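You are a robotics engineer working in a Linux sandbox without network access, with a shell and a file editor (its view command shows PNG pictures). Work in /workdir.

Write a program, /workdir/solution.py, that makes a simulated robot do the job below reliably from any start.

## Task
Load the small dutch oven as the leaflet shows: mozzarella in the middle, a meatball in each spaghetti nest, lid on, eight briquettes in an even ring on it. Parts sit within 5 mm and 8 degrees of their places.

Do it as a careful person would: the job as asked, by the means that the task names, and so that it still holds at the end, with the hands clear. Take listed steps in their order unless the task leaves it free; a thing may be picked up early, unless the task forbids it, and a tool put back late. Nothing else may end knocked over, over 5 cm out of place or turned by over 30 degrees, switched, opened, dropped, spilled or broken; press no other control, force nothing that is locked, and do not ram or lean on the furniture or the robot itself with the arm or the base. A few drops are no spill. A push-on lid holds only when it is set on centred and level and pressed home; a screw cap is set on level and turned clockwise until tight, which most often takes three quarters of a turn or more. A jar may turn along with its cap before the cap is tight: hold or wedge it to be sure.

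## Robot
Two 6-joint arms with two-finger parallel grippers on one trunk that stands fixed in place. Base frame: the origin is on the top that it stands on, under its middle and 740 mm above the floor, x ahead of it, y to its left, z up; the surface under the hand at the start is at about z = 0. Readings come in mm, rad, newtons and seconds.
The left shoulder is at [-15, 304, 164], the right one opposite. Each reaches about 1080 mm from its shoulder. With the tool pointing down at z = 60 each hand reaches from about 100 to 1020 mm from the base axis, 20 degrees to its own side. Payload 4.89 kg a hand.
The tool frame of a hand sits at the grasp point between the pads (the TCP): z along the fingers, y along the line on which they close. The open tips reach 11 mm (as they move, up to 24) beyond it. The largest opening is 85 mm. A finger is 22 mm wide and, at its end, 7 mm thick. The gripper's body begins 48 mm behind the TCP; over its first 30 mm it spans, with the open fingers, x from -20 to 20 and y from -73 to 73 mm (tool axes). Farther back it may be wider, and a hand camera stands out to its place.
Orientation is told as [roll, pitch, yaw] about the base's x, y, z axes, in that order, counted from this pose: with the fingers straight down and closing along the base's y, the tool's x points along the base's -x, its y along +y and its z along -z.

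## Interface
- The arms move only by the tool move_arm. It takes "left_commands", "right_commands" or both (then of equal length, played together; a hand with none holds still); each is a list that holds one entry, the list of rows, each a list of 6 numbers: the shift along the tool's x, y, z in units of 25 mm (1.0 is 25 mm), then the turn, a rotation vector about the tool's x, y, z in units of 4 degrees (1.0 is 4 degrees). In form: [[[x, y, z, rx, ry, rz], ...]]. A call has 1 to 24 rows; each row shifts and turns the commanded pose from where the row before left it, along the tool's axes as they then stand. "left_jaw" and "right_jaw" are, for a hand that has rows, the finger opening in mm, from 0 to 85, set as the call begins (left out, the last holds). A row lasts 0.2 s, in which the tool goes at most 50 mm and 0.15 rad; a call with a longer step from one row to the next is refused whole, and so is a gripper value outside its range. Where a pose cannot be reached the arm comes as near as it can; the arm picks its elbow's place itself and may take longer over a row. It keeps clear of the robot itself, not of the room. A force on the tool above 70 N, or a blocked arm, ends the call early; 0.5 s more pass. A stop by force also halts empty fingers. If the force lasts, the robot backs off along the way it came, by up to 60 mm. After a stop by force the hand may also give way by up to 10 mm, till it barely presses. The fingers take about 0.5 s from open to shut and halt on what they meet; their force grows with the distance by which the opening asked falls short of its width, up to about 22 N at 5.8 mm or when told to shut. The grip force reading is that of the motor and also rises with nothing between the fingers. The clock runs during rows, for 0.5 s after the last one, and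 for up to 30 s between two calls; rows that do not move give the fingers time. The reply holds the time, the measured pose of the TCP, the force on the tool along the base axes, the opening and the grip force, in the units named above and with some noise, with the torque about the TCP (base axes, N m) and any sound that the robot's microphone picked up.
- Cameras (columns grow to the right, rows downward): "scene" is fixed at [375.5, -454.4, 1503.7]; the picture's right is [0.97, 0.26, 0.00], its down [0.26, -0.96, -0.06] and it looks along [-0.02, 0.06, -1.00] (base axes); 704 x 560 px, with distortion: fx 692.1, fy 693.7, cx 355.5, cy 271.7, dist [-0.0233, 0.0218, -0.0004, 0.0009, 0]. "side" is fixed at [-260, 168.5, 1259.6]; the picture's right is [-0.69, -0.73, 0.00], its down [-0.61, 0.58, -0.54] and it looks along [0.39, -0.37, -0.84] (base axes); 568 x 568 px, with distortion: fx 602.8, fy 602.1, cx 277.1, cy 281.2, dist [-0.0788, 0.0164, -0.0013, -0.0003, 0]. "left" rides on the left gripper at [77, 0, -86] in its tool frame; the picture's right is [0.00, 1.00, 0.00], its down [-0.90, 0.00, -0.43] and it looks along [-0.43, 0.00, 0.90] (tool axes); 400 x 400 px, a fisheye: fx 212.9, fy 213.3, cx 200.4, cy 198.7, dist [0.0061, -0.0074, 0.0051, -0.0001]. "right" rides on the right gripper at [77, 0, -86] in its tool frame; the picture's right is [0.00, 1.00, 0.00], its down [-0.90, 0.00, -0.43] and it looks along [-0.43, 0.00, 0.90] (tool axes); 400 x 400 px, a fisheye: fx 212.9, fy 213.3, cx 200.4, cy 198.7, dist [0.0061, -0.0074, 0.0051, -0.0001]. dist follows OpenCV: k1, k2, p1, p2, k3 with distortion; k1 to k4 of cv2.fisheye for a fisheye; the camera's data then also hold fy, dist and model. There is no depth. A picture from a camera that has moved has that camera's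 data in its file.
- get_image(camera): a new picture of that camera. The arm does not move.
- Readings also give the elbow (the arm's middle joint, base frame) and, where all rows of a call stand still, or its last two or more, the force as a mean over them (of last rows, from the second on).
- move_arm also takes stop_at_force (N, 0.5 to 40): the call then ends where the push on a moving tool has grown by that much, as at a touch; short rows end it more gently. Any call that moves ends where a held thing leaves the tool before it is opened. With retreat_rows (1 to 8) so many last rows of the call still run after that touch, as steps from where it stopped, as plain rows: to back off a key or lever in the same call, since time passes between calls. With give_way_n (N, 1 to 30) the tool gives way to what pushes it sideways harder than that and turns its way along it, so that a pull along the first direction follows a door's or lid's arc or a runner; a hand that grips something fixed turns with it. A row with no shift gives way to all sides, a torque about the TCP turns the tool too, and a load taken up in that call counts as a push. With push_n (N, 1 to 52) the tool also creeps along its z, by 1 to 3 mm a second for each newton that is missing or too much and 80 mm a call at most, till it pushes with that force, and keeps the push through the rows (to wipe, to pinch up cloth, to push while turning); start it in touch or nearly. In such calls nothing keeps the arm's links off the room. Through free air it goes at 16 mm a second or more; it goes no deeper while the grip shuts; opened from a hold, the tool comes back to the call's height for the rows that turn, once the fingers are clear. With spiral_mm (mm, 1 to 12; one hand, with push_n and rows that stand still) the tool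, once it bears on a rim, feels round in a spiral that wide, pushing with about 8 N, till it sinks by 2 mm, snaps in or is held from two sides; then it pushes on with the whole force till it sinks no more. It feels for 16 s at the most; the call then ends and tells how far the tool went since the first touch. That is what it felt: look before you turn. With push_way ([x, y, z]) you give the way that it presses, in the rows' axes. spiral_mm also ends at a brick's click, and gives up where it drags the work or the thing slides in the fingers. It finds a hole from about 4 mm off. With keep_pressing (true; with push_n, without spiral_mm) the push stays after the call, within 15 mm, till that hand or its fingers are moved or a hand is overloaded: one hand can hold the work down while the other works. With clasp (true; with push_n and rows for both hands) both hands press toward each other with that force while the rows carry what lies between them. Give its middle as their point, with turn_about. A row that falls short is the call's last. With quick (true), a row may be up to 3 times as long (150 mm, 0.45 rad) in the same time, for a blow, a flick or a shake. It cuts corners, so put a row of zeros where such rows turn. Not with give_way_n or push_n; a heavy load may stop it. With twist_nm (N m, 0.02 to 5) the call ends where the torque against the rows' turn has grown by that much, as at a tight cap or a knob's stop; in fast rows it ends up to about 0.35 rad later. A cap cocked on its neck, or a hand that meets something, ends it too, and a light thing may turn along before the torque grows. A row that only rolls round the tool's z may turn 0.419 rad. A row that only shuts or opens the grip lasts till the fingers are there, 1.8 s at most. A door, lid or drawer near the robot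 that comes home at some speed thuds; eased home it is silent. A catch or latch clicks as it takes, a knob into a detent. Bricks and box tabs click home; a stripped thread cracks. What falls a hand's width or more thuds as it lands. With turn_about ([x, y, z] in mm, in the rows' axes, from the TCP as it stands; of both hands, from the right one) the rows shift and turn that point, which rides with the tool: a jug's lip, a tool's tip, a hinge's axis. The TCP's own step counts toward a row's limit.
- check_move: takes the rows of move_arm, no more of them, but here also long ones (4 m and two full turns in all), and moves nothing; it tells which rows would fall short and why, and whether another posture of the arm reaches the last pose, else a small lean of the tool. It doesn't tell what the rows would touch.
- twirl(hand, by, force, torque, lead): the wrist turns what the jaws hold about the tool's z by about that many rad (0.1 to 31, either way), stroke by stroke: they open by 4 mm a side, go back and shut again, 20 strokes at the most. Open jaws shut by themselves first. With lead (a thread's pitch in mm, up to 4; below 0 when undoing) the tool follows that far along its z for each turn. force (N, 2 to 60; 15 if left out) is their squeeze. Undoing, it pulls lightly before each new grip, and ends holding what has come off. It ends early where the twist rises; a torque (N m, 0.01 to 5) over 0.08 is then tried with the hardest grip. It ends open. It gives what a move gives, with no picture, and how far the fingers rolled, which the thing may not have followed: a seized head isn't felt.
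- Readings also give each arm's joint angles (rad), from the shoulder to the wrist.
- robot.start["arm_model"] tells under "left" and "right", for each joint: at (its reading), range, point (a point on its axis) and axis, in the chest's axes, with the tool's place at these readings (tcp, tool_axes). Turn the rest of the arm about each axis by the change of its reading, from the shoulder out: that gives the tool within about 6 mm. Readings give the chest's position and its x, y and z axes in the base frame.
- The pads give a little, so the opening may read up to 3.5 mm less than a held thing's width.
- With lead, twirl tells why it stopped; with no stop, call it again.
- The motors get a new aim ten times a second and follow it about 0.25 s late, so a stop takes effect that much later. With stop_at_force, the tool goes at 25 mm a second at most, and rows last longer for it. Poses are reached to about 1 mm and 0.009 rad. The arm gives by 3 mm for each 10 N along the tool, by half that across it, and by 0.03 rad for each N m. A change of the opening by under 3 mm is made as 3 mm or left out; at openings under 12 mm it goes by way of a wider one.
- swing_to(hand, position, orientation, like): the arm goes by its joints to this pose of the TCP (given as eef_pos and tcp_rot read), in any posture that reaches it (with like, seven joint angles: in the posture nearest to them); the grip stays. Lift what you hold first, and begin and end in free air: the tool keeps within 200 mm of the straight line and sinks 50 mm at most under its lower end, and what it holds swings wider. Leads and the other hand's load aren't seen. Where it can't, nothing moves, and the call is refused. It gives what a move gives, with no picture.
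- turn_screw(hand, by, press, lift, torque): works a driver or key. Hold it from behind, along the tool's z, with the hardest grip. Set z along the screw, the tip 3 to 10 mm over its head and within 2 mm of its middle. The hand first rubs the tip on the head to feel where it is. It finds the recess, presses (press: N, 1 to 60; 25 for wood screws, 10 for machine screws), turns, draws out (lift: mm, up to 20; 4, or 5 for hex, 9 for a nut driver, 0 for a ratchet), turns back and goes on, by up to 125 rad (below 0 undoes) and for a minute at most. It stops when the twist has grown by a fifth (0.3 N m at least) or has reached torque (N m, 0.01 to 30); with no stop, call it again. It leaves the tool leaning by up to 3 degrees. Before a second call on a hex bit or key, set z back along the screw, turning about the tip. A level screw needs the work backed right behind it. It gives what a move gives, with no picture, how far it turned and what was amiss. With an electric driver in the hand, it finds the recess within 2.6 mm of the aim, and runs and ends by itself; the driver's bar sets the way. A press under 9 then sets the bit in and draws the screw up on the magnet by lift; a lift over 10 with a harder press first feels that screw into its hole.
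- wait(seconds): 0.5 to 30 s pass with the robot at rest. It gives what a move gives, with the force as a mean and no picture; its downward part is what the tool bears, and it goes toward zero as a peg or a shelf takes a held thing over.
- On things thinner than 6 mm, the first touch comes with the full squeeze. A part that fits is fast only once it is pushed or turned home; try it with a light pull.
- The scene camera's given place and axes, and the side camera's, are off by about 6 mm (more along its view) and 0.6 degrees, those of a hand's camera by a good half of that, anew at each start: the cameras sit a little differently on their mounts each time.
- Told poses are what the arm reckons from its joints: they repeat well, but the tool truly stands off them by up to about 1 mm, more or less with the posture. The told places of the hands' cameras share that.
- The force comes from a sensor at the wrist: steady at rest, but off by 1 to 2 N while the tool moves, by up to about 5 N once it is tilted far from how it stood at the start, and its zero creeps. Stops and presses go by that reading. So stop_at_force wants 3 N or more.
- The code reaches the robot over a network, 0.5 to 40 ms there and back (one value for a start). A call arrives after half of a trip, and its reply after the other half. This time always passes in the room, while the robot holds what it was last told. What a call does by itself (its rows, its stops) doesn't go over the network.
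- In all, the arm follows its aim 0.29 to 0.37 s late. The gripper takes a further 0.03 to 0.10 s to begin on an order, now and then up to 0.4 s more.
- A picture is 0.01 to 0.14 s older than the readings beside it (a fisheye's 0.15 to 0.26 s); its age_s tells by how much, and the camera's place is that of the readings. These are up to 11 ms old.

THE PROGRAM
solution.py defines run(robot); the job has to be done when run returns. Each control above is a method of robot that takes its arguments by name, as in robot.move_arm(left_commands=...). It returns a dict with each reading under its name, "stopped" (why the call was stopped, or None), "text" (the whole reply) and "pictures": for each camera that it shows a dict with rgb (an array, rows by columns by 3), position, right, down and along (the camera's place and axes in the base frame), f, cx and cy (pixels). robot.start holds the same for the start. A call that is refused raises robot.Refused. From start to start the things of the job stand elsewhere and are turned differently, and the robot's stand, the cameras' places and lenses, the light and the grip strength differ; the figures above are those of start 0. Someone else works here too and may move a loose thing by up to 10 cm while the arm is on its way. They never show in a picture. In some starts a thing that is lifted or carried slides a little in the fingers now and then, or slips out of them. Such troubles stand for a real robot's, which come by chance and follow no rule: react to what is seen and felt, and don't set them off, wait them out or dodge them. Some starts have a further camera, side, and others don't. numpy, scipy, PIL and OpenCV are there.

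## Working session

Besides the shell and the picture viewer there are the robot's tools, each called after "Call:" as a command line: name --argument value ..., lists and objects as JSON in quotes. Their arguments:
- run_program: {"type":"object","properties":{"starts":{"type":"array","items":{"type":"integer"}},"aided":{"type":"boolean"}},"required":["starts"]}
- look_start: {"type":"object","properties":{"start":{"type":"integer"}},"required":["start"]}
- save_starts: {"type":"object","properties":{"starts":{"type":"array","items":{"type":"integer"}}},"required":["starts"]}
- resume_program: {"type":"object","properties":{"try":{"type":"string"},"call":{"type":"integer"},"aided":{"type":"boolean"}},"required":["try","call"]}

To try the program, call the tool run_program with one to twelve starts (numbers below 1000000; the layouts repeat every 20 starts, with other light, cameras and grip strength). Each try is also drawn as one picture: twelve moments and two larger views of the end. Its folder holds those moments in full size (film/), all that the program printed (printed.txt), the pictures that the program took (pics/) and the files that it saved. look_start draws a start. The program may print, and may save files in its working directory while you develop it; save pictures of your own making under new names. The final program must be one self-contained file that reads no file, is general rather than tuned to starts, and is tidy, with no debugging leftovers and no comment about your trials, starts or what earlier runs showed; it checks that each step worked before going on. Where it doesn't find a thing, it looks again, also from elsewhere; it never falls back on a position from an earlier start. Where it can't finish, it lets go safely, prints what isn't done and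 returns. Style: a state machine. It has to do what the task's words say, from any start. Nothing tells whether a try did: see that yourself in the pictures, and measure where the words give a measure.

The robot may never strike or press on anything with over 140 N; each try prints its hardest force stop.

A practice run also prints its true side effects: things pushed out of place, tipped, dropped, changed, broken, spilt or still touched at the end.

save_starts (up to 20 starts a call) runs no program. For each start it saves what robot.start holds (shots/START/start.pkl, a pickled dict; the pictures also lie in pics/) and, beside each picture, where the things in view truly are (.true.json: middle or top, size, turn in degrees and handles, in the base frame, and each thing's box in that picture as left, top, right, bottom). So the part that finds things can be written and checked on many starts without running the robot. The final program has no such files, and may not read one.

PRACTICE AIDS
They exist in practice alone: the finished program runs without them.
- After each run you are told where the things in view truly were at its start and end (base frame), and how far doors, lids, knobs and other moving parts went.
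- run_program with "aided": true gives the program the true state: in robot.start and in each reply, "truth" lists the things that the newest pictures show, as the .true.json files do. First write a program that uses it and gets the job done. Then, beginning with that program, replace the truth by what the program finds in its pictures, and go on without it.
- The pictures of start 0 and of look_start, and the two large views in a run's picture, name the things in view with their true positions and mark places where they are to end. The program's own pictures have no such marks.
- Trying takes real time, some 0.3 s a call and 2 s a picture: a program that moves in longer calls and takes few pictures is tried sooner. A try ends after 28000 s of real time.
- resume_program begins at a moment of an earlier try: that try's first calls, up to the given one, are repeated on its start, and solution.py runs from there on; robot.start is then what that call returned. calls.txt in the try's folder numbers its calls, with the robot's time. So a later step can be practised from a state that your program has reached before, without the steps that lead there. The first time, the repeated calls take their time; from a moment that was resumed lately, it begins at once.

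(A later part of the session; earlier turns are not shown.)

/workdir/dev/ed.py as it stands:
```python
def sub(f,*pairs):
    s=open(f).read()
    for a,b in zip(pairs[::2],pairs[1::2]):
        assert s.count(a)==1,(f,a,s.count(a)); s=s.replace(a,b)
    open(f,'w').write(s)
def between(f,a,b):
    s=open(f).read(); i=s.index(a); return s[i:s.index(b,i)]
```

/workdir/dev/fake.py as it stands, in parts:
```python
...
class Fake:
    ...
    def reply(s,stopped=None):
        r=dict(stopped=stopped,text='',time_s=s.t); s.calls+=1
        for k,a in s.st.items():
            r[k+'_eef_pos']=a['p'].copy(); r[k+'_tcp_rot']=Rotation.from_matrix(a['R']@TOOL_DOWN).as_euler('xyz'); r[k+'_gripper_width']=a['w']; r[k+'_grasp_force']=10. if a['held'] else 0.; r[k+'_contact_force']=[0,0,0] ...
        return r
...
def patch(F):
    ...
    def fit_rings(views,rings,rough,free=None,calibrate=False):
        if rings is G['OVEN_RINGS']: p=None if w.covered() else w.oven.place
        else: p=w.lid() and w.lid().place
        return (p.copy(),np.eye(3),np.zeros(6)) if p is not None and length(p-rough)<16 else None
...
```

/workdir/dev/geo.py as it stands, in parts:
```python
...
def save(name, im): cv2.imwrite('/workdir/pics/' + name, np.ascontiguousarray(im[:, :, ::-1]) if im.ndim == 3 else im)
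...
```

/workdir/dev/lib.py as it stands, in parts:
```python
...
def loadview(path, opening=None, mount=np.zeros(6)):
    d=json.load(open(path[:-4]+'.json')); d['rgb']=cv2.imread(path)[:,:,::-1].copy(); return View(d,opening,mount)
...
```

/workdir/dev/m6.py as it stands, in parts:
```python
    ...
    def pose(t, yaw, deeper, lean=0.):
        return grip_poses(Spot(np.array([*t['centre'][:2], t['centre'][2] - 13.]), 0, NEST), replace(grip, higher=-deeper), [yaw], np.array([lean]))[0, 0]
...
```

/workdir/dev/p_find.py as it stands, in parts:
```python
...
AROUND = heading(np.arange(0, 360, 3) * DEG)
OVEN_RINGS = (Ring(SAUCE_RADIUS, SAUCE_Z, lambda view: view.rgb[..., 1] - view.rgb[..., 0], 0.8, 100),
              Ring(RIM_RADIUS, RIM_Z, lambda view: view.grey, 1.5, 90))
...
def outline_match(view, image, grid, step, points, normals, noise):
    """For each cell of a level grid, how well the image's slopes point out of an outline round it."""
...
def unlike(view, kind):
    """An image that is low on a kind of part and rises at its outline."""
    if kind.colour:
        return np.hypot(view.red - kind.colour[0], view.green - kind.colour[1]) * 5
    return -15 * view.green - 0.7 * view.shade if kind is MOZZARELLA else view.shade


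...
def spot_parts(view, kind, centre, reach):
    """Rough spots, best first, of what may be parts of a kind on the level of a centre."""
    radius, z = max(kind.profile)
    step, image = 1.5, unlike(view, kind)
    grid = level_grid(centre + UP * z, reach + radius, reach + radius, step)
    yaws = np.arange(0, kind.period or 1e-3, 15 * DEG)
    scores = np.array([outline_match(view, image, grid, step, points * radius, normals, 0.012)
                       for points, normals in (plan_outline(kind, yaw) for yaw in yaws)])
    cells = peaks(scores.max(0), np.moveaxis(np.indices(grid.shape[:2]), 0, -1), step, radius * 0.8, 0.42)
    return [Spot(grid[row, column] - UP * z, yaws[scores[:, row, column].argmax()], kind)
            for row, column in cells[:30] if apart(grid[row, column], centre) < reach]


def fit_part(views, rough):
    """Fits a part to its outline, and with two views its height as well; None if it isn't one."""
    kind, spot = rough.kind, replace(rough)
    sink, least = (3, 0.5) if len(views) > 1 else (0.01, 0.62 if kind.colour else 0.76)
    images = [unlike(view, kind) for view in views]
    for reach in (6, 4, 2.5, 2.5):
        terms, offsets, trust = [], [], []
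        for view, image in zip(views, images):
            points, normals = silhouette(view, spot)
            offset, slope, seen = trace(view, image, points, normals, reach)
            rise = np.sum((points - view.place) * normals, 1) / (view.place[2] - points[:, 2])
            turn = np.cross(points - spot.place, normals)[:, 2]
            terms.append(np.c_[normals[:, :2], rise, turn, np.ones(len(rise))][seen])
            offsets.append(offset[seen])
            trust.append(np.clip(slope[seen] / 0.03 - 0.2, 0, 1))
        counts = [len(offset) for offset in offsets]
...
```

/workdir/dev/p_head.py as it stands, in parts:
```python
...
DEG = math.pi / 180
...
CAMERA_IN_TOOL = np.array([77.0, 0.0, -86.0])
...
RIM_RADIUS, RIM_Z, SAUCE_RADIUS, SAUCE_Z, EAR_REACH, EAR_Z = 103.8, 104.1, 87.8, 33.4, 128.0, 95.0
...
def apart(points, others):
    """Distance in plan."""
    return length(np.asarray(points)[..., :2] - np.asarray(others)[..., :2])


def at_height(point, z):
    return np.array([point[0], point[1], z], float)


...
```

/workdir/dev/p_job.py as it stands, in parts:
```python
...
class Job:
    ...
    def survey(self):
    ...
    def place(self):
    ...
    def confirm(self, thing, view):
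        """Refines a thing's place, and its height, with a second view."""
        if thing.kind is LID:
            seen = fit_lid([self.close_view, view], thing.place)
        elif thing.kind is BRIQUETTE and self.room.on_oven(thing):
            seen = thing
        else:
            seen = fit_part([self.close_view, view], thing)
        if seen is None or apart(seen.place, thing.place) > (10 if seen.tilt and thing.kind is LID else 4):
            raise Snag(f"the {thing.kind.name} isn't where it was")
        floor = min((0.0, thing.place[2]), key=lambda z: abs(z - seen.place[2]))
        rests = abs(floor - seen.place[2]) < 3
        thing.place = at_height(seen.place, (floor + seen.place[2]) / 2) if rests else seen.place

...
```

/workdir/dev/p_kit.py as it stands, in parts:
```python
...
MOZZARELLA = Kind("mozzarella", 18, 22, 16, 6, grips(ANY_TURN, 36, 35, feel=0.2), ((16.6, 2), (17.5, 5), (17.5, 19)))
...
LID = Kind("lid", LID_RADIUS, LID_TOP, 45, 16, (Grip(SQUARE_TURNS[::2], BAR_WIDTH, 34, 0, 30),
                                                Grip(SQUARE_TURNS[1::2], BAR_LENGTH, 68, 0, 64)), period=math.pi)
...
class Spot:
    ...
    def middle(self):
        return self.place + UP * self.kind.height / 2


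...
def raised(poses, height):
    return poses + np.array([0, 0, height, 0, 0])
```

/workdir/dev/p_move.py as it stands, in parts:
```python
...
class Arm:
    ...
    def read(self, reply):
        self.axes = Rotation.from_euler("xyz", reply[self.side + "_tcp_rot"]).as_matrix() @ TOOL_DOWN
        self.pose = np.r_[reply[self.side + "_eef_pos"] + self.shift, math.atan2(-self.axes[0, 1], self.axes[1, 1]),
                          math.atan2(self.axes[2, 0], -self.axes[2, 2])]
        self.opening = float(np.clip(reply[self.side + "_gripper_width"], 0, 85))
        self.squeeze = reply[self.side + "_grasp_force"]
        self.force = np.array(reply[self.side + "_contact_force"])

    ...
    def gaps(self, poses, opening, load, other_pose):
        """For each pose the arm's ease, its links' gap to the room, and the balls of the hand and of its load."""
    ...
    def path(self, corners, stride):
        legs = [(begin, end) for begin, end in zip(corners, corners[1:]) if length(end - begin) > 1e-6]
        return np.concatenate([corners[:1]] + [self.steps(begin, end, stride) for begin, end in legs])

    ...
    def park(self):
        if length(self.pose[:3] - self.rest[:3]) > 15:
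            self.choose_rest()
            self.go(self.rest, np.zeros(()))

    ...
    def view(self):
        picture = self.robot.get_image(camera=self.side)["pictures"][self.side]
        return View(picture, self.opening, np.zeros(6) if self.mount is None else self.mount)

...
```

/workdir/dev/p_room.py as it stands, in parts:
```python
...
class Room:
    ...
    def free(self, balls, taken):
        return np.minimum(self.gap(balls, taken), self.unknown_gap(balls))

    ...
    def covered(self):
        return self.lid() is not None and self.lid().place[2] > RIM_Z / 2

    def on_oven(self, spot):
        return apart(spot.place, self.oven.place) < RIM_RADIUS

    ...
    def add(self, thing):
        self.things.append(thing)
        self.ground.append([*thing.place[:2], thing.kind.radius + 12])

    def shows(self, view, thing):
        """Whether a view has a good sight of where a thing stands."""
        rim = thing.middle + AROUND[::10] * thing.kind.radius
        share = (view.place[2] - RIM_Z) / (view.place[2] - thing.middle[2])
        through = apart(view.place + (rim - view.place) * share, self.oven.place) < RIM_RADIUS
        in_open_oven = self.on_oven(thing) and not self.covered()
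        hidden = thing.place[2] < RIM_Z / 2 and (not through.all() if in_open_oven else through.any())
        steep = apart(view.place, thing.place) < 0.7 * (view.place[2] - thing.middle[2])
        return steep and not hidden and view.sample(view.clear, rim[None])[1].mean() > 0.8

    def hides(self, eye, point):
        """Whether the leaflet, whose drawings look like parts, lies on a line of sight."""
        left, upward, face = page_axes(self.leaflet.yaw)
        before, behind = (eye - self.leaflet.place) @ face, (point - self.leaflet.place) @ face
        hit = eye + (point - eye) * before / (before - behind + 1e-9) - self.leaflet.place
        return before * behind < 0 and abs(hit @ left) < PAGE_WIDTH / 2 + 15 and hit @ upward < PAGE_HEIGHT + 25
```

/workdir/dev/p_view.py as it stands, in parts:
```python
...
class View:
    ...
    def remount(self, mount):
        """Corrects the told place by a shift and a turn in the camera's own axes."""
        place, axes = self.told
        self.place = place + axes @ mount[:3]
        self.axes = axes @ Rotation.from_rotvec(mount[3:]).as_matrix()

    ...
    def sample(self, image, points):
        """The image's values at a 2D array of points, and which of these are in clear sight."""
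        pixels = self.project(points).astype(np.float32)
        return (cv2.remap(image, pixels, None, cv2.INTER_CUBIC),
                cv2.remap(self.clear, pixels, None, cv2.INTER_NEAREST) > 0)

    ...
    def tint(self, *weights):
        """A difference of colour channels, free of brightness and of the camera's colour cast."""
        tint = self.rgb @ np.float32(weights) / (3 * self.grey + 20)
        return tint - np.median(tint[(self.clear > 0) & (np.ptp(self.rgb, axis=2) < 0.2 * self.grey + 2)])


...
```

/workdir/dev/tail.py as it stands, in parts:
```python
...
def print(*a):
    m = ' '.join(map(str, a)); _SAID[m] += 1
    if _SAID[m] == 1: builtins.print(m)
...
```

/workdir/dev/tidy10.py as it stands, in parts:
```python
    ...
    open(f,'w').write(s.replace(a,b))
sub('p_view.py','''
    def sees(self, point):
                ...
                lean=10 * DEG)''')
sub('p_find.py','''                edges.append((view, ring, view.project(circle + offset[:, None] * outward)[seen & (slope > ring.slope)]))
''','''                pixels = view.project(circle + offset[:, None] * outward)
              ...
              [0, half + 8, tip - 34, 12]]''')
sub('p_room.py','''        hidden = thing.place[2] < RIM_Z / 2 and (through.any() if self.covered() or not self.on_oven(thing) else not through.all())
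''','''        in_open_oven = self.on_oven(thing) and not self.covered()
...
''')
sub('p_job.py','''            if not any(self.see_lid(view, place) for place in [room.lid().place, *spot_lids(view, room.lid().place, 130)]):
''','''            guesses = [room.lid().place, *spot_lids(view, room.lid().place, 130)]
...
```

View /workdir/pics/o.png

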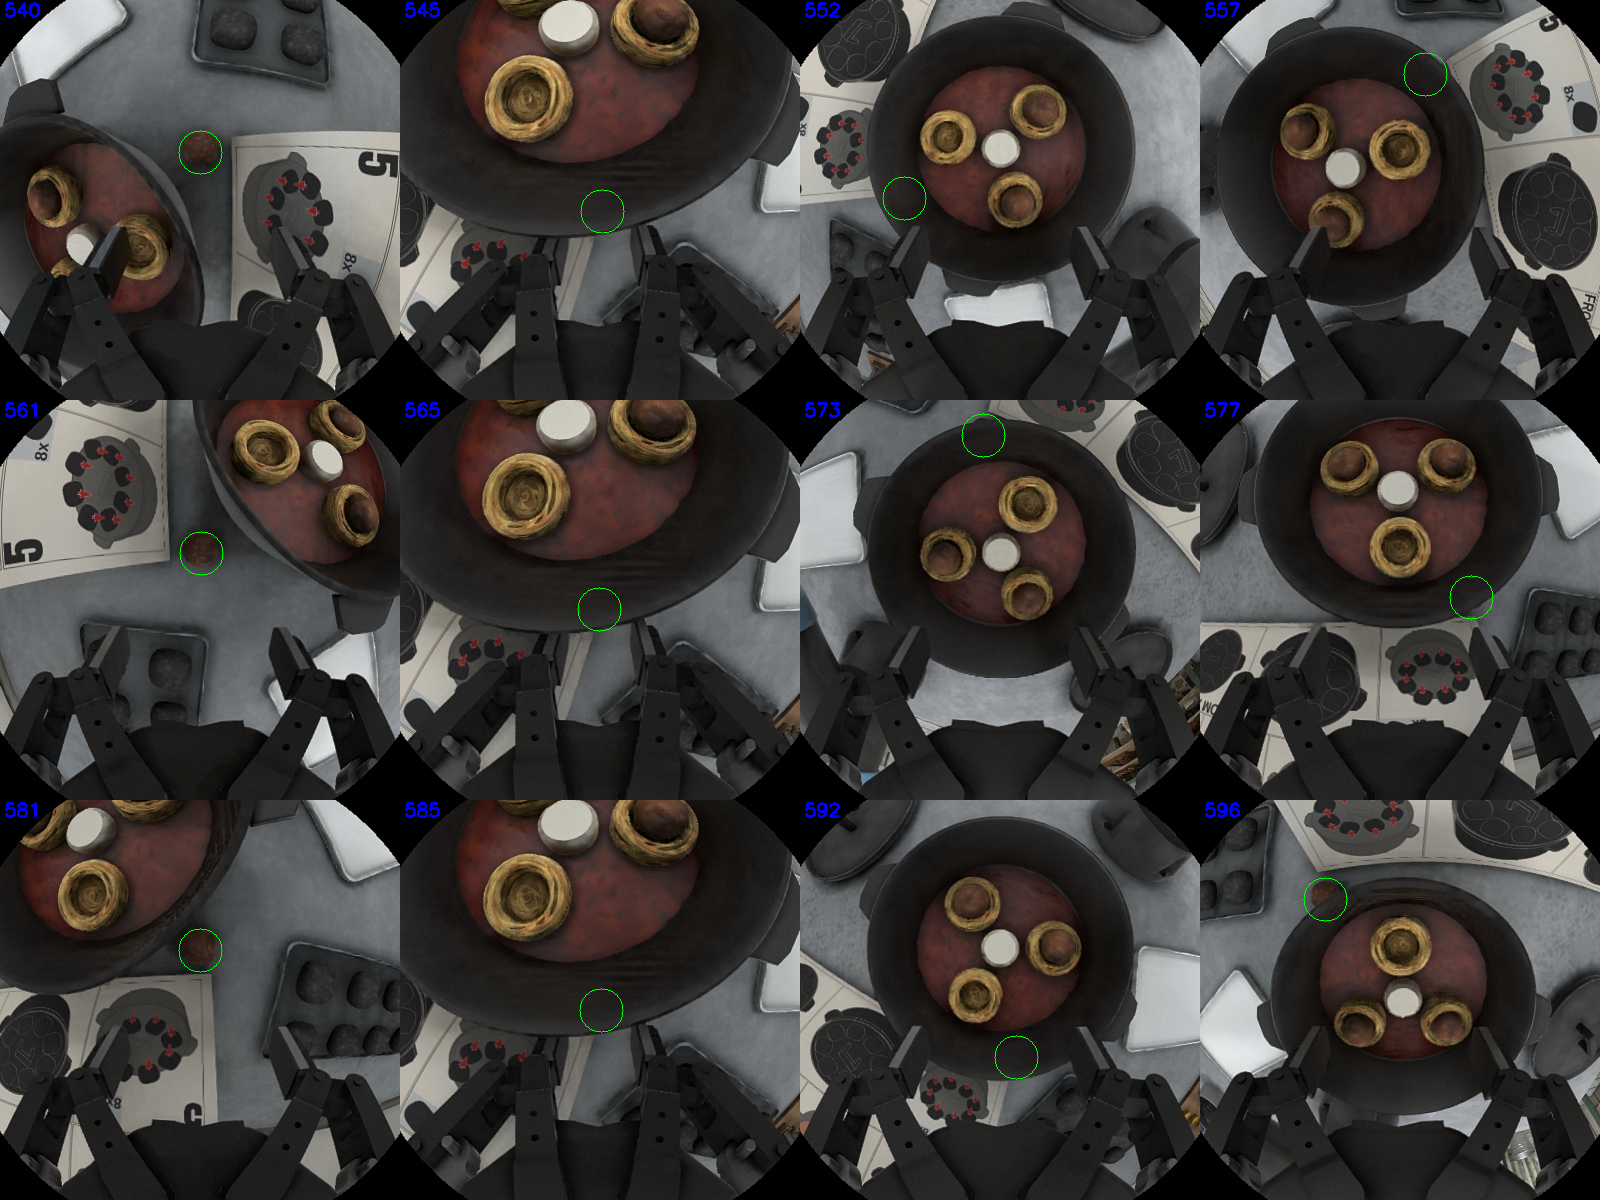

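```bash
cd /workdir/dev; python - <<'E'
from ed import *
sub('p_find.py',
'''    """An image that is low on a kind of part and rises at its outline."""
    if kind.colour:
        return np.hypot(view.red - kind.colour[0], view.green - kind.colour[1]) * 5
    return -15 * view.green - 0.7 * view.shade if kind is MOZZARELLA else view.shade
''','''    """Images, the most telling first, that are low on a kind of part and rise at its outline."""
    if kind.colour:
        return [np.hypot(view.red - kind.colour[0], view.green - kind.colour[1]) * 5]
    if kind is MOZZARELLA:  # it is yellower than its tray or, if it is overexposed, only brighter
        return [-15 * view.green - 0.7 * view.shade, -3 * view.green - 2 * view.shade]
    return [view.shade]
''',
'''    step, image = 1.5, unlike(view, kind)
''','''    step, images = 1.5, unlike(view, kind)
''',
'''    scores = np.array([outline_match(view, image, grid, step, points * radius, normals, 0.012)
                       for points, normals in (plan_outline(kind, yaw) for yaw in yaws)])
''','''    scores = np.max([[outline_match(view, image, grid, step, points * radius, normals, 0.012) for image in images]
                     for points, normals in (plan_outline(kind, yaw) for yaw in yaws)], 1)
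''',
'''    """Fits a part to its outline, and with two views its height as well; None if it isn't one."""
    kind, spot''','''    """Fits a part to its outline, and with two views its height as well; None if it isn't one."""
    fits = (fit_outline(views, images, rough) for images in zip(*(unlike(view, rough.kind) for view in views)))
    return next(filter(None, fits), None)


def fit_outline(views, images, rough):
    kind, spot''',
'''    images = [unlike(view, kind) for view in views]
    for reach in (6''','''    for reach in (6''')
sub('p_room.py',between('p_room.py','    def shows(','    def hides('),
'''    def screens(self, view, thing):
        """Whether the oven's wall stands between a camera and some of a thing."""
        rim = thing.middle + AROUND[::10] * thing.kind.radius
        share = (view.place[2] - RIM_Z) / (view.place[2] - thing.middle[2])
        through = apart(view.place + (rim - view.place) * share, self.oven.place) < RIM_RADIUS
        in_open_oven = self.on_oven(thing) and not self.covered()
        return thing.place[2] < RIM_Z / 2 and (not through.all() if in_open_oven else through.any())

    def shows(self, view, thing):
        """Whether a view has a good sight of where a thing stands."""
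        _, seen = view.sample(view.clear, thing.middle + AROUND[None, ::10] * thing.kind.radius)
        steep = apart(view.place, thing.place) < 0.7 * (view.place[2] - thing.middle[2])
        return steep and seen.mean() > 0.8 and not self.screens(view, thing)

''')
sub('p_job.py','''        """Refines a thing's place, and its height, with a second view."""
''','''        """Refines a thing's place, and its height, with a second view. If the oven screens
        it, the first view has to do, and the thing is taken to lie as low as it can."""
''',
'''            seen = fit_part([self.close_view, view], thing)
''','''            seen = fit_part([self.close_view, view], thing)
        if seen is None and thing.kind is not LID and self.room.screens(view, thing):
            seen = thing if self.room.on_oven(thing) else replace(thing, place=at_height(thing.place, 0))
''')
sub('p_view.py',
'''        return tint - np.median(tint[(self.clear > 0) & (np.ptp(self.rgb, axis=2) < 0.2 * self.grey + 2)])
''','''        colour = np.ptp(self.rgb, axis=2) / (self.grey + 10)
        neutral = (self.clear > 0) & (colour <= max(0.2, np.percentile(colour[self.clear > 0], 20)))
        return tint - np.median(tint[neutral])
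''')
E
python - <<'E'
from lib import *
np.set_printoptions(precision=1, suppress=True, linewidth=220)
fs=sorted(f for f in glob.glob('/workdir/runs/049_start134/pics/*t.png') if '/000_' not in f)
vs=[loadview(f,85) for f in fs[:4]]
fit=fit_rings(vs,OVEN_RINGS,np.array([324.,-500,0]),calibrate=True); print(fit[0]); m=fit[2]
for f in fs[4:]:
    v=loadview(f,85,m)
    if apart(v.place,fit[0])<60 and v.place[2]>235:
        r=fit_rings([v],OVEN_RINGS,fit[0]); print(os.path.basename(f)[:3],r and r[0][:2],end=' | ')
print()
for f in sorted(glob.glob('/workdir/runs/049_start142/pics/*t.png'))[-26:]:
    v=loadview(f,85); print(os.path.basename(f),v.place,v.axes[:,2].round(2))
print(pickle.load(open('rooms.pkl','rb'))[2])
E
tail -45 ../runs/049_start142/calls.txt | tr '\n' ';'; cat fake.py
```

```text
[ 325.9 -499.4    0. ]
024 [ 325.9 -500.2] | 061 [ 326.3 -499.9] | 075 [ 326.5 -500. ] | 152 [ 326.4 -499.7] | 165 [ 326.7 -499.8] | 228 [ 325.8 -499.2] | 300 [ 325.8 -500.4] | 312 [ 326.3 -500.3] | 334 [ 326.6 -499.8] | 352 [ 326.4 -499.9] | 361 [ 326.5 -500. ] | 385 [ 326.6 -500. ] | 409 [ 326.6 -499.9] | 421 [ 326.  -499.7] | 443 [ 326.3 -500.1] | 465 [ 318.4 -499.1] | 468 [ 318.4 -499.8] | 471 [ 318.1 -500. ] | 477 [ 318.1 -499.5] | 494 [ 319.  -499.8] | 513 [ 317.9 -500.2] | 532 [ 318.4 -500.3] | 552 [ 318.3 -499.3] | 573 [ 317.7 -500.1] | 592 [ 318.8 -499.5] | 
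462_left.png [ 321.8 -430.   395.3] [ 0.  0. -1.]
465_left.png [ 349.7 -463.4  254.6] [-0.  0. -1.]
468_left.png [ 325.1 -428.6  318.2] [ 0.1  0.2 -1. ]
471_left.png [ 339.6 -518.5  313.4] [-0.  0. -1.]
474_left.png [ 350.1 -460.7  243.2] [ 0.  0. -1.]
477_left.png [ 318.4 -512.9  216.9] [ 0.  0. -1.]
480_left.png [ 391.7 -381.5  197. ] [ 0.1  0.2 -1. ]
484_left.png [ 347.9 -459.6  243.3] [ 0.  0. -1.]
488_left.png [ 319.1 -512.9  217.5] [ 0.  0. -1.]
491_left.png [ 392.1 -380.7  196.1] [-0.1  0.2 -1. ]
495_left.png [ 348.4 -459.6  243.3] [ 0.  0. -1.]
498_left.png [ 319.6 -513.9  216.9] [ 0.  0. -1.]
512_right.png [ 327.4 -500.3  247.7] [ 0.2  0.1 -1. ]
515_right.png [ 300.6 -544.   220.9] [ 0.2  0.1 -1. ]
518_right.png [ 392.  -380.9  196.2] [ 0.2 -0.  -1. ]
523_right.png [ 368.  -475.   242.3] [-0.4 -0.2 -0.9]
526_right.png [ 334.6 -565.   216.2] [-0.4  0.2 -0.9]
529_right.png [ 431.6 -371.3  191.6] [-0.4 -0.1 -0.9]
535_right.png [ 326.6 -500.7  246.7] [-0.1  0.2 -1. ]
539_right.png [ 300.4 -545.5  221.4] [ 0.1 -0.2 -1. ]
548_left.png [ 343.3 -382.   194.2] [ 0.4 -0.  -0.9]
552_left.png [ 354.  -452.3  286. ] [ 0.  0. -1.]
555_left.png [ 318.7 -512.5  217. ] [ 0.  0. -1.]
559_left.png [ 414.7 -291.5  212. ] [-0.2 -0.6 -0.8]
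564_left.png [ 350.  -460.   243.6] [ 0.  0. -1.]
567_left.png [ 318.9 -512.9  218. ] [ 0.  0. -1.]
(array([ 324., -500.,    0.]), array([ 488., -644.,    0.]), np.float64(-0.06981317007977318), [(array([ 259., -828.,    0.]), 2.6179938779914944, 'lid'), (array([ 225., -105.,    4.]), 1.2915436464758039, 'mozzarella'), (array([ 290., -132.,    4.]), -1.8500490071139892, 'nest'), (array([ 208., -163.,    4.]), -1.8500490071139892, 'meatball'), (array([ 268., -211.,    4.]), -0.6283185307179586, 'nest'), (array([ 192., -221.,    4.]), -0.10471975511965978, 'meatball'), (array([ 246., -290.,    4.]), 0.5934119456780721, 'nest'), (array([ 176., -279.,    4.]), 1.6406094968746698, 'meatball'), (array([ 439., -105.,    4.]), -1.6755160819145565, 'briquette'), (array([ 431., -173.,    4.]), -1.6057029118347832, 'briquette'), (array([ 422., -240.,    4.]), -1.7278759594743862, 'briquette'), (array([ 413., -307.,    4.]), -1.7802358370342162, 'briquette'), (array([ 507., -114.,    4.]), -1.8151424220741028, 'briquette'), (array([ 498., -181.,    4.]), -1.7976891295541595, 'briquette'), (array([ 489., -249.,    4.]), -1.710422666954443, 'briquette'), (array([ 481., -316.,    4.]), -1.8151424220741028, 'briquette')])
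471 712.2 s move_arm;472 713.5 s move_arm;473 713.5 s get_image;474 713.9 s check_move;475 716.9 s move_arm;476 716.9 s get_image;477 718.4 s check_move;478 721.7 s move_arm;479 721.7 s get_image;480 723.1 s wait;481 723.5 s check_move;482 728.9 s move_arm;483 733.4 s move_arm;484 733.4 s get_image;485 733.9 s check_move;486 739.3 s move_arm;487 741.0 s move_arm;488 741.0 s get_image;489 742.5 s check_move;490 745.3 s move_arm;491 759.8 s check_move;492 765.3 s move_arm;493 770.8 s move_arm;494 776.2 s move_arm;495 780.6 s move_arm;496 780.7 s get_image;497 782.1 s wait;498 782.7 s check_move;499 786.4 s move_arm;500 786.4 s get_image;501 786.9 s check_move;502 788.8 s move_arm;503 788.8 s get_image;504 790.9 s check_move;505 796.4 s move_arm;506 798.6 s move_arm;507 798.7 s get_image;508 800.0 s wait;509 800.5 s check_move;510 806.0 s move_arm;511 808.0 s move_arm;512 808.1 s get_image;513 808.5 s check_move;514 810.2 s move_arm;515 810.2 s get_image;"""offline kinematic run of the job with truth perception"""
import sys, time, io, contextlib, traceback
import lib
from lib import *
G=vars(lib)
np.set_printoptions(precision=0,suppress=True,linewidth=200)
RM=pickle.load(open('/workdir/dev/rooms.pkl','rb')); KN={k.name:k for k in (MOZZARELLA,NEST,MEATBALL,BRIQUETTE,LID)}
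TILT=math.atan2(.43,.9); CAM=np.array([[0,-math.cos(TILT),-math.sin(TILT)],[1,0,0],[0,-math.sin(TILT),math.cos(TILT)]])
class Refused(Exception): pass
class Fake:
    Refused=Refused
    def __init__(s,lay,trouble=0,seed=0):
        s.start=start(lay%20); o,lp,ly,T=RM[lay%20]; s.rng=np.random.default_rng(seed+lay); s.trouble=trouble
        s.w=Room(Spot(o.copy()),Spot(lp,ly),[Spot(p.copy(),y,KN[k]) for p,y,k in T])
        s.st={k:dict(p=np.array(s.start[k+'_eef_pos'],float),R=Rotation.from_euler('xyz',s.start[k+'_tcp_rot']).as_matrix()@TOOL_DOWN,w=85.,held=None) for k in('left','right')}
        s.t=0; s.calls=0; s.pics=0; s.events=[]; s.moved=False
    def reply(s,stopped=None):
        r=dict(stopped=stopped,text='',time_s=s.t); s.calls+=1
        for k,a in s.st.items():
            r[k+'_eef_pos']=a['p'].copy(); r[k+'_tcp_rot']=Rotation.from_matrix(a['R']@TOOL_DOWN).as_euler('xyz'); r[k+'_gripper_width']=a['w']; r[k+'_grasp_force']=10. if a['held'] else 0.; r[k+'_contact_force']=[0,0,0]; r[k+'_torque']=[0,0,0]
        return r
    def wait(s,seconds): s.t+=seconds; return s.reply()
    def check_move(s,**k): return dict(text='fine')
    def settle(s,t):
        if t.kind is LID: t.place=at_height(t.place,(LID_SEAT if apart(t.place,s.w.oven.place)<3.2 else LID_SEAT+4) if apart(t.place,s.w.oven.place)<100 else 0)
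        else: t.place=s.w.stand(t.kind,t.place).place
        s.w.things.append(t)
    def clear(s,t,p): return apart(p,s.w.oven.place)>t.kind.radius+RIM_RADIUS+8 and all(apart(p,o.place)>t.kind.radius+o.kind.radius+2 for o in s.w.things if o is not t) and all(apart(p,s.start['arm_model'][k]['point'][0][:2]@np.array(s.start['chest axes'])[:2]+s.start['chest position'])>t.kind.radius+85 for k in s.st) and (p-s.w.leaflet.place)[0]<-t.kind.radius+(0 if abs((p-s.w.leaflet.place)[1])<210+t.kind.radius else 120) and p[0]>80+t.kind.radius/2
    def move_arm(s,**k):
        side='left' if 'left_commands' in k else 'right'; a=s.st[side]; rows=k[side+'_commands'][0]; s.t+=0.5
        assert len(rows)<=24
        if side+'_jaw' in k:
            ask=k[side+'_jaw']
            if a['held'] and ask>a['w']: s.settle(a['held'][0]); a['held']=None
            if not a['held']:
                tip=a['p']+a['R'][:,2]*12; near=[t for t in s.w.things if length(t.place+UP*t.kind.grip_z-tip)<18 and not (t.kind in FOOD and s.w.covered())]
                near.sort(key=lambda t:length(t.place+UP*t.kind.grip_z-tip))
                a['w'],old=ask,a['w']
                if near and ask<old:
                    t=near[0]; wd=t.kind.grips[0].width if t.kind is not LID or abs(a['R'][:,1]@heading(np.array(t.yaw)))<.5 else BAR_LENGTH
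                    if ask<wd:
                        a['w']=wd; s.w.things.remove(t); a['held']=(t,(t.place+UP*t.kind.grip_z-a['p'])@a['R'],t.yaw-math.atan2(-a['R'][0,1],a['R'][1,1]))
                        s.drop=s.t+s.rng.uniform(1,6) if s.rng.random()<s.trouble else 1e9
        for r in rows:
            r=np.array(r); assert length(r[:3])*25<=50.01 and length(r[3:])*4*DEG<=0.1501,('row too long',r)
            a['p']=a['p']+a['R']@r[:3]*25; a['R']=a['R']@Rotation.from_rotvec(r[3:]*4*DEG).as_matrix(); s.t+=0.2
            if a['held']:
                t,off,dy=a['held']; t.place=a['p']+a['R']@off-UP*t.kind.grip_z; t.yaw=dy+math.atan2(-a['R'][0,1],a['R'][1,1])
                if 'stop_at_force' in k and t.place[2]<0: return s.reply('as was asked')
                if s.t>s.drop and 'stop_at_force' not in k:
                    for _ in range(200):
                        p=t.place+np.r_[s.rng.normal(0,8+_,2),0]
                        if s.clear(t,p) or apart(p,s.w.oven.place)<(90-t.kind.radius if t.kind is not LID else 30): break
                    t.place=p; t.yaw+=s.rng.normal(0,.3); s.settle(t); a['held']=None; a['w']-=3; s.events.append('drop %s %s'%(t.kind.name,t.place)); return s.reply('the held thing left the tool')
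            elif a['w']<1 and (lid:=s.w.lid()):
                tip=a['p']+a['R'][:,2]*tip_reach(0); d=apart(tip,lid.place)
                if tip[2]<lid.place[2]+LID_EDGE+2 and 84<d<105: lid.place=lid.place+at_height(tip-lid.place,0)/d*(d-84)
        if s.trouble and not a['held'] and len(rows)>8 and s.rng.random()<s.trouble/8:
            ts=[t for t in s.w.things if not s.w.on_oven(t)]
            if ts:
                t=min(ts,key=lambda t:apart(t.place,a['p']))
                for _ in range(50):
                    p=t.place+heading(np.array(s.rng.uniform(0,7)))*s.rng.uniform(40,100)
                    if s.clear(t,p): t.place=p; s.events.append('moved %s %s'%(t.kind.name,p)); break
        return s.reply()
    def get_image(s,camera):
        a=s.st[camera]; p=dict(s.start['pictures'][camera]); ax=a['R']@CAM; s.pics+=1; s.t+=0.3
        p.update(position=a['p']+a['R']@CAMERA_IN_TOOL,right=ax[:,0],down=ax[:,1],along=ax[:,2]); return dict(pictures={camera:p})
    def visible(s,v,t):
        if not v.sample(v.clear,t.middle[None,None])[1].item() or length(v.place-t.middle)>520: return False
        share=(v.place[2]-RIM_Z)/(v.place[2]-t.middle[2]); through=apart(v.place+(t.middle-v.place)*share,s.w.oven.place)<RIM_RADIUS
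        return t.place[2]>50 or (not through if s.w.covered() or not s.w.on_oven(t) else through)
    def noisy(s,t): return replace(t,place=t.place+np.r_[s.rng.normal(0,.4,2),0],yaw=t.yaw+s.rng.normal(0,.01))
def patch(F):
    w=F.w; allthings=lambda:w.things+[a['held'][0] for a in F.st.values() if a['held']]
    G['find_oven']=lambda views:w.oven.place.copy(); G['find_leaflet']=lambda v,o:w.leaflet; G['find_ears']=lambda v,c:0.
    def fit_rings(views,rings,rough,free=None,calibrate=False):
        if rings is G['OVEN_RINGS']: p=None if w.covered() else w.oven.place
        else: p=w.lid() and w.lid().place
        return (p.copy(),np.eye(3),np.zeros(6)) if p is not None and length(p-rough)<16 else None
    G['fit_rings']=fit_rings
    G['spot_lids']=lambda v,c,r:[at_height(t.place,c[2]) for t in w.things if t.kind is LID and F.visible(v,t) and apart(t.place,c)<r and abs(t.place[2]-c[2])<30]
    G['fit_lid']=lambda vs,rough,*a,**k:next((F.noisy(t) for t in allthings() if t.kind is LID and length(t.place-rough)<16),None)
    G['spot_parts']=lambda v,k,c,r:[replace(t) for t in w.things if t.kind is k and F.visible(v,t) and apart(t.place,c)<r and abs(t.place[2]-c[2])<15]
    G['fit_part']=lambda vs,rough,*a,**k:next((replace(F.noisy(t),brim=rough.brim) for t in allthings() if t.kind is rough.kind and length(t.place-rough.place)<8),None)
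    Mottling.learn=lambda s,v,spot:None
    Mottling.find=lambda s,v,c,r:[F.noisy(t) for t in w.things if t.kind is BRIQUETTE and F.visible(v,t) and apart(t.place,c)<r and t.place[2]>50]
def go(lay,verbose=False,trouble=0,seed=0):
    F=Fake(lay,trouble,seed); patch(F); job=Job(F); out=io.StringIO(); t0=time.time(); n=[0]
    for st in State:
        if st is not State.END:
            def g(f=getattr(job,st.name.lower()),st=st):
                n[0]+=1
                if verbose: print(st.name,job.arm.side[0],job.step,job.goal and job.goal.kind.name,job.arm.pose[:3],job.arm.pose[3:]/DEG,*F.events); F.events.clear()
                return f()
            setattr(job,st.name.lower(),g)
    with contextlib.redirect_stdout(sys.stdout if verbose else out):
        try: job.run()
        except Exception: print(traceback.format_exc())
    w=F.w; ok=0
    for kind,r,turn in PLAN:
        t=w.nearest(kind,w.oven.place+heading(np.array(turn))*r,4.5); ok+=t is not None
    lines=Counter(out.getvalue().strip().split('\n'))
    print(lay,'OK ' if ok==16 else 'BAD %d'%ok,'t=%d calls=%d pics=%d states=%d cpu=%d'%(F.t,F.calls,F.pics,n[0],time.time()-t0),'ev',len(F.events),'|'.join('%dx %s'%(c,l) for l,c in lines.items() if 'is loaded' not in l)[:420],flush=True)
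    return job,F
if __name__=='__main__':
    a=sys.argv[1:]; v='-v' in a; a=[x for x in a if x!='-v']; tr=0
    if a[0]=='-t': tr=float(a[1]); a=a[2:]
    for lay in a: go(int(lay),v,tr)
```

View /workdir/runs/049_start142/film.png

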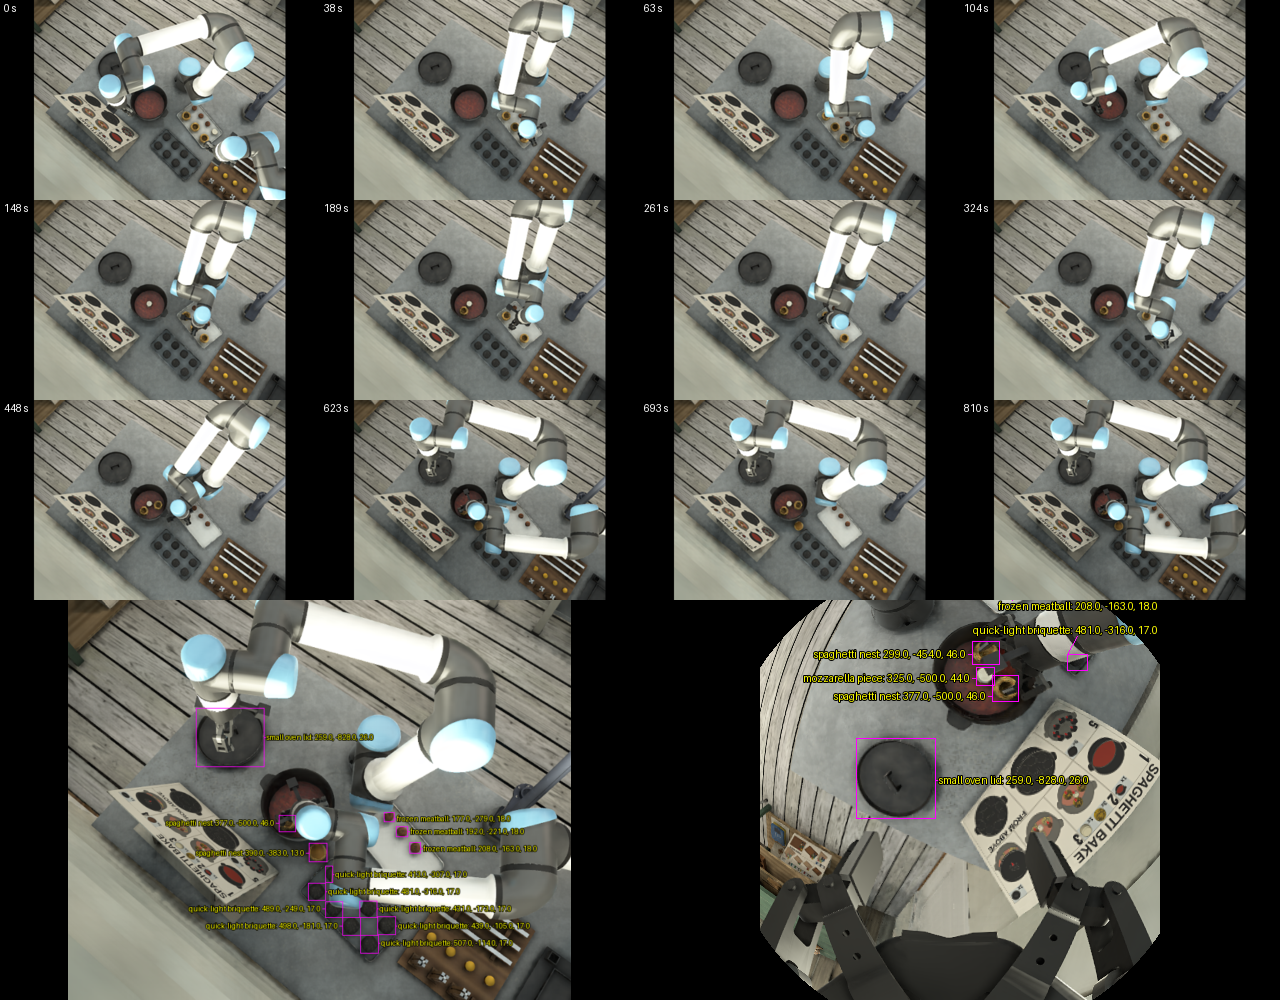

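```bash
cd /workdir/dev; python - <<'E'
from lib import *
np.set_printoptions(precision=1, suppress=True, linewidth=220)
TILT=math.atan2(.43,.9); CAM=np.array([[0,-math.cos(TILT),-math.sin(TILT)],[1,0,0],[0,-math.sin(TILT),math.cos(TILT)]])
fs=sorted(f for f in glob.glob('/workdir/runs/049_start134/pics/*t.png') if '/000_' not in f)
vs=[loadview(f,85) for f in fs[:4]]
fit=fit_rings(vs,OVEN_RINGS,np.array([324.,-500,0]),calibrate=True); m=fit[2]; ims=[]
for f in fs:
    n=int(os.path.basename(f)[:3])
    if 405<n<470:
        v=loadview(f,85); R=v.axes@CAM.T; p=v.place-R@CAMERA_IN_TOOL; v.remount(m)
        r=fit_rings([v],OVEN_RINGS,fit[0]); print(n,p,'yaw %.0f lean %.0f'%(math.atan2(-R[0,1],R[1,1])/DEG,math.atan2(R[2,0],-R[2,2])/DEG),r and r[0][:2])
        im=cv2.imread(f)[:,:,::-1].copy(); cv2.putText(im,str(n),(4,16),0,0.6,(0,0,255),2); ims.append(im)
ims=ims[-12:]
save('o.png',np.vstack([np.hstack(ims[i:i+4]) for i in range(0,12,4)]))
E
sed -n 370,430p ../runs/049_start134/calls.txt | tr '\n' ';'
cat > t76.py <<'E'
from fake import *
F=Fake(2); patch(F); job=Job(F); job.survey(); room=job.room
for t in F.w.things: room.add(t)
L=job.arm.other; Rr=job.arm
Rr.park()
v=loadview('/workdir/runs/049_start142/pics/567_left.png',85); R=v.axes@CAM.T; p=v.place-R@CAMERA_IN_TOOL
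F.st['left'].update(p=p,R=R); L.read(F.reply()); print(L.pose[:3],L.pose[3:]/DEG)
np.set_printoptions(precision=1)
for h in (0,10,20,40,60,90):
    e,l,hand,_=L.gaps(raised(L.pose,h)[None],85,None,Rr.pose); print(h,e,l,room.free(hand,None))
try: L.park(); print('parked')
except Snag as e: print(e)
E
python t76.py
```

```text
406 [ 361.6 -372.5  228.8] yaw 15 lean 13 [ 326.3 -498.9]
409 [ 381.2 -514.2  148.1] yaw -15 lean 13 [ 326.6 -499.9]
412 [ 356.2 -544.7  131.3] yaw -0 lean 13 [ 326.3 -500. ]
415 [ 280.3 -337.5  228.8] yaw 120 lean 13 [ 325.6 -499.7]
418 [ 122.1 -183.   227.7] yaw 165 lean 13 None
421 [ 379.9 -443.1  137.7] yaw 90 lean 13 [ 326.  -499.7]
426 [ 378.6 -501.2  118.8] yaw 60 lean -7 [ 326.5 -499.3]
434 [ 304.2 -544.8  167.9] yaw -165 lean -7 [ 325.4 -500. ]
443 [ 354.8 -548.2  146.8] yaw -60 lean 13 [ 326.3 -500.1]
446 [ 406.  -547.8  131.6] yaw -60 lean 13 [ 326.3 -500.4]
449 [ 347.2 -425.4  227.7] yaw -45 lean 13 [ 326.6 -499.5]
452 [ 229.5 -183.2  227.9] yaw 15 lean 13 None
455 [ 401.3 -470.4   96.4] yaw -105 lean 13 [ 325.8 -501. ]
465 [ 340.4 -446.2  146.5] yaw 75 lean 13 [ 318.4 -499.1]
468 [ 382.1 -500.1  267.1] yaw 0 lean 13 [ 318.4 -499.8]
370 553.8 s check_move;371 557.5 s move_arm;372 557.5 s get_image;373 559.9 s check_move;374 564.2 s move_arm;375 564.2 s get_image;376 567.6 s move_arm;377 567.6 s check_move;378 571.1 s move_arm;379 571.1 s get_image;380 572.7 s move_arm;381 575.4 s move_arm;382 577.0 s move_arm;383 578.7 s move_arm;384 578.8 s check_move;385 584.3 s move_arm;386 587.2 s move_arm;387 587.2 s get_image;388 591.1 s move_arm;389 594.6 s move_arm;390 596.3 s move_arm;391 598.8 s move_arm;392 600.6 s move_arm;393 601.0 s check_move;394 605.2 s move_arm;395 605.3 s get_image;396 605.7 s check_move;397 607.4 s move_arm;398 607.4 s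 get_image;399 607.8 s check_move;400 610.1 s move_arm;401 610.1 s get_image;402 611.4 s check_move;403 614.9 s move_arm;404 614.9 s get_image;405 617.3 s check_move;406 622.4 s move_arm;407 622.4 s get_image;408 625.3 s move_arm;409 656.4 s wait;410 658.9 s move_arm;411 661.0 s move_arm;412 662.6 s move_arm;413 663.0 s check_move;414 668.5 s move_arm;415 670.1 s move_arm;416 670.1 s get_image;417 670.5 s check_move;418 674.0 s move_arm;419 674.0 s get_image;420 674.3 s check_move;421 679.0 s move_arm;422 679.0 s get_image;423 679.5 s check_move;424 684.9 s move_arm;425 690.4 s move_arm;426 691.5 s move_arm;427 691.5 s get_image;428 691.9 s check_move;429 693.6 s move_arm;430 693.6 s get_image;[ 335. -484.  107.] [60. 25.]
0 [8.5] [33.4] [32.2]
10 [7.6] [33.7] [40.4]
20 [6.6] [34.] [44.9]
40 [4.5] [34.4] [54.2]
60 [2.1] [34.5] [67.9]
90 [-2.] [33.7] [92.6]
there is no free way for the left arm
```

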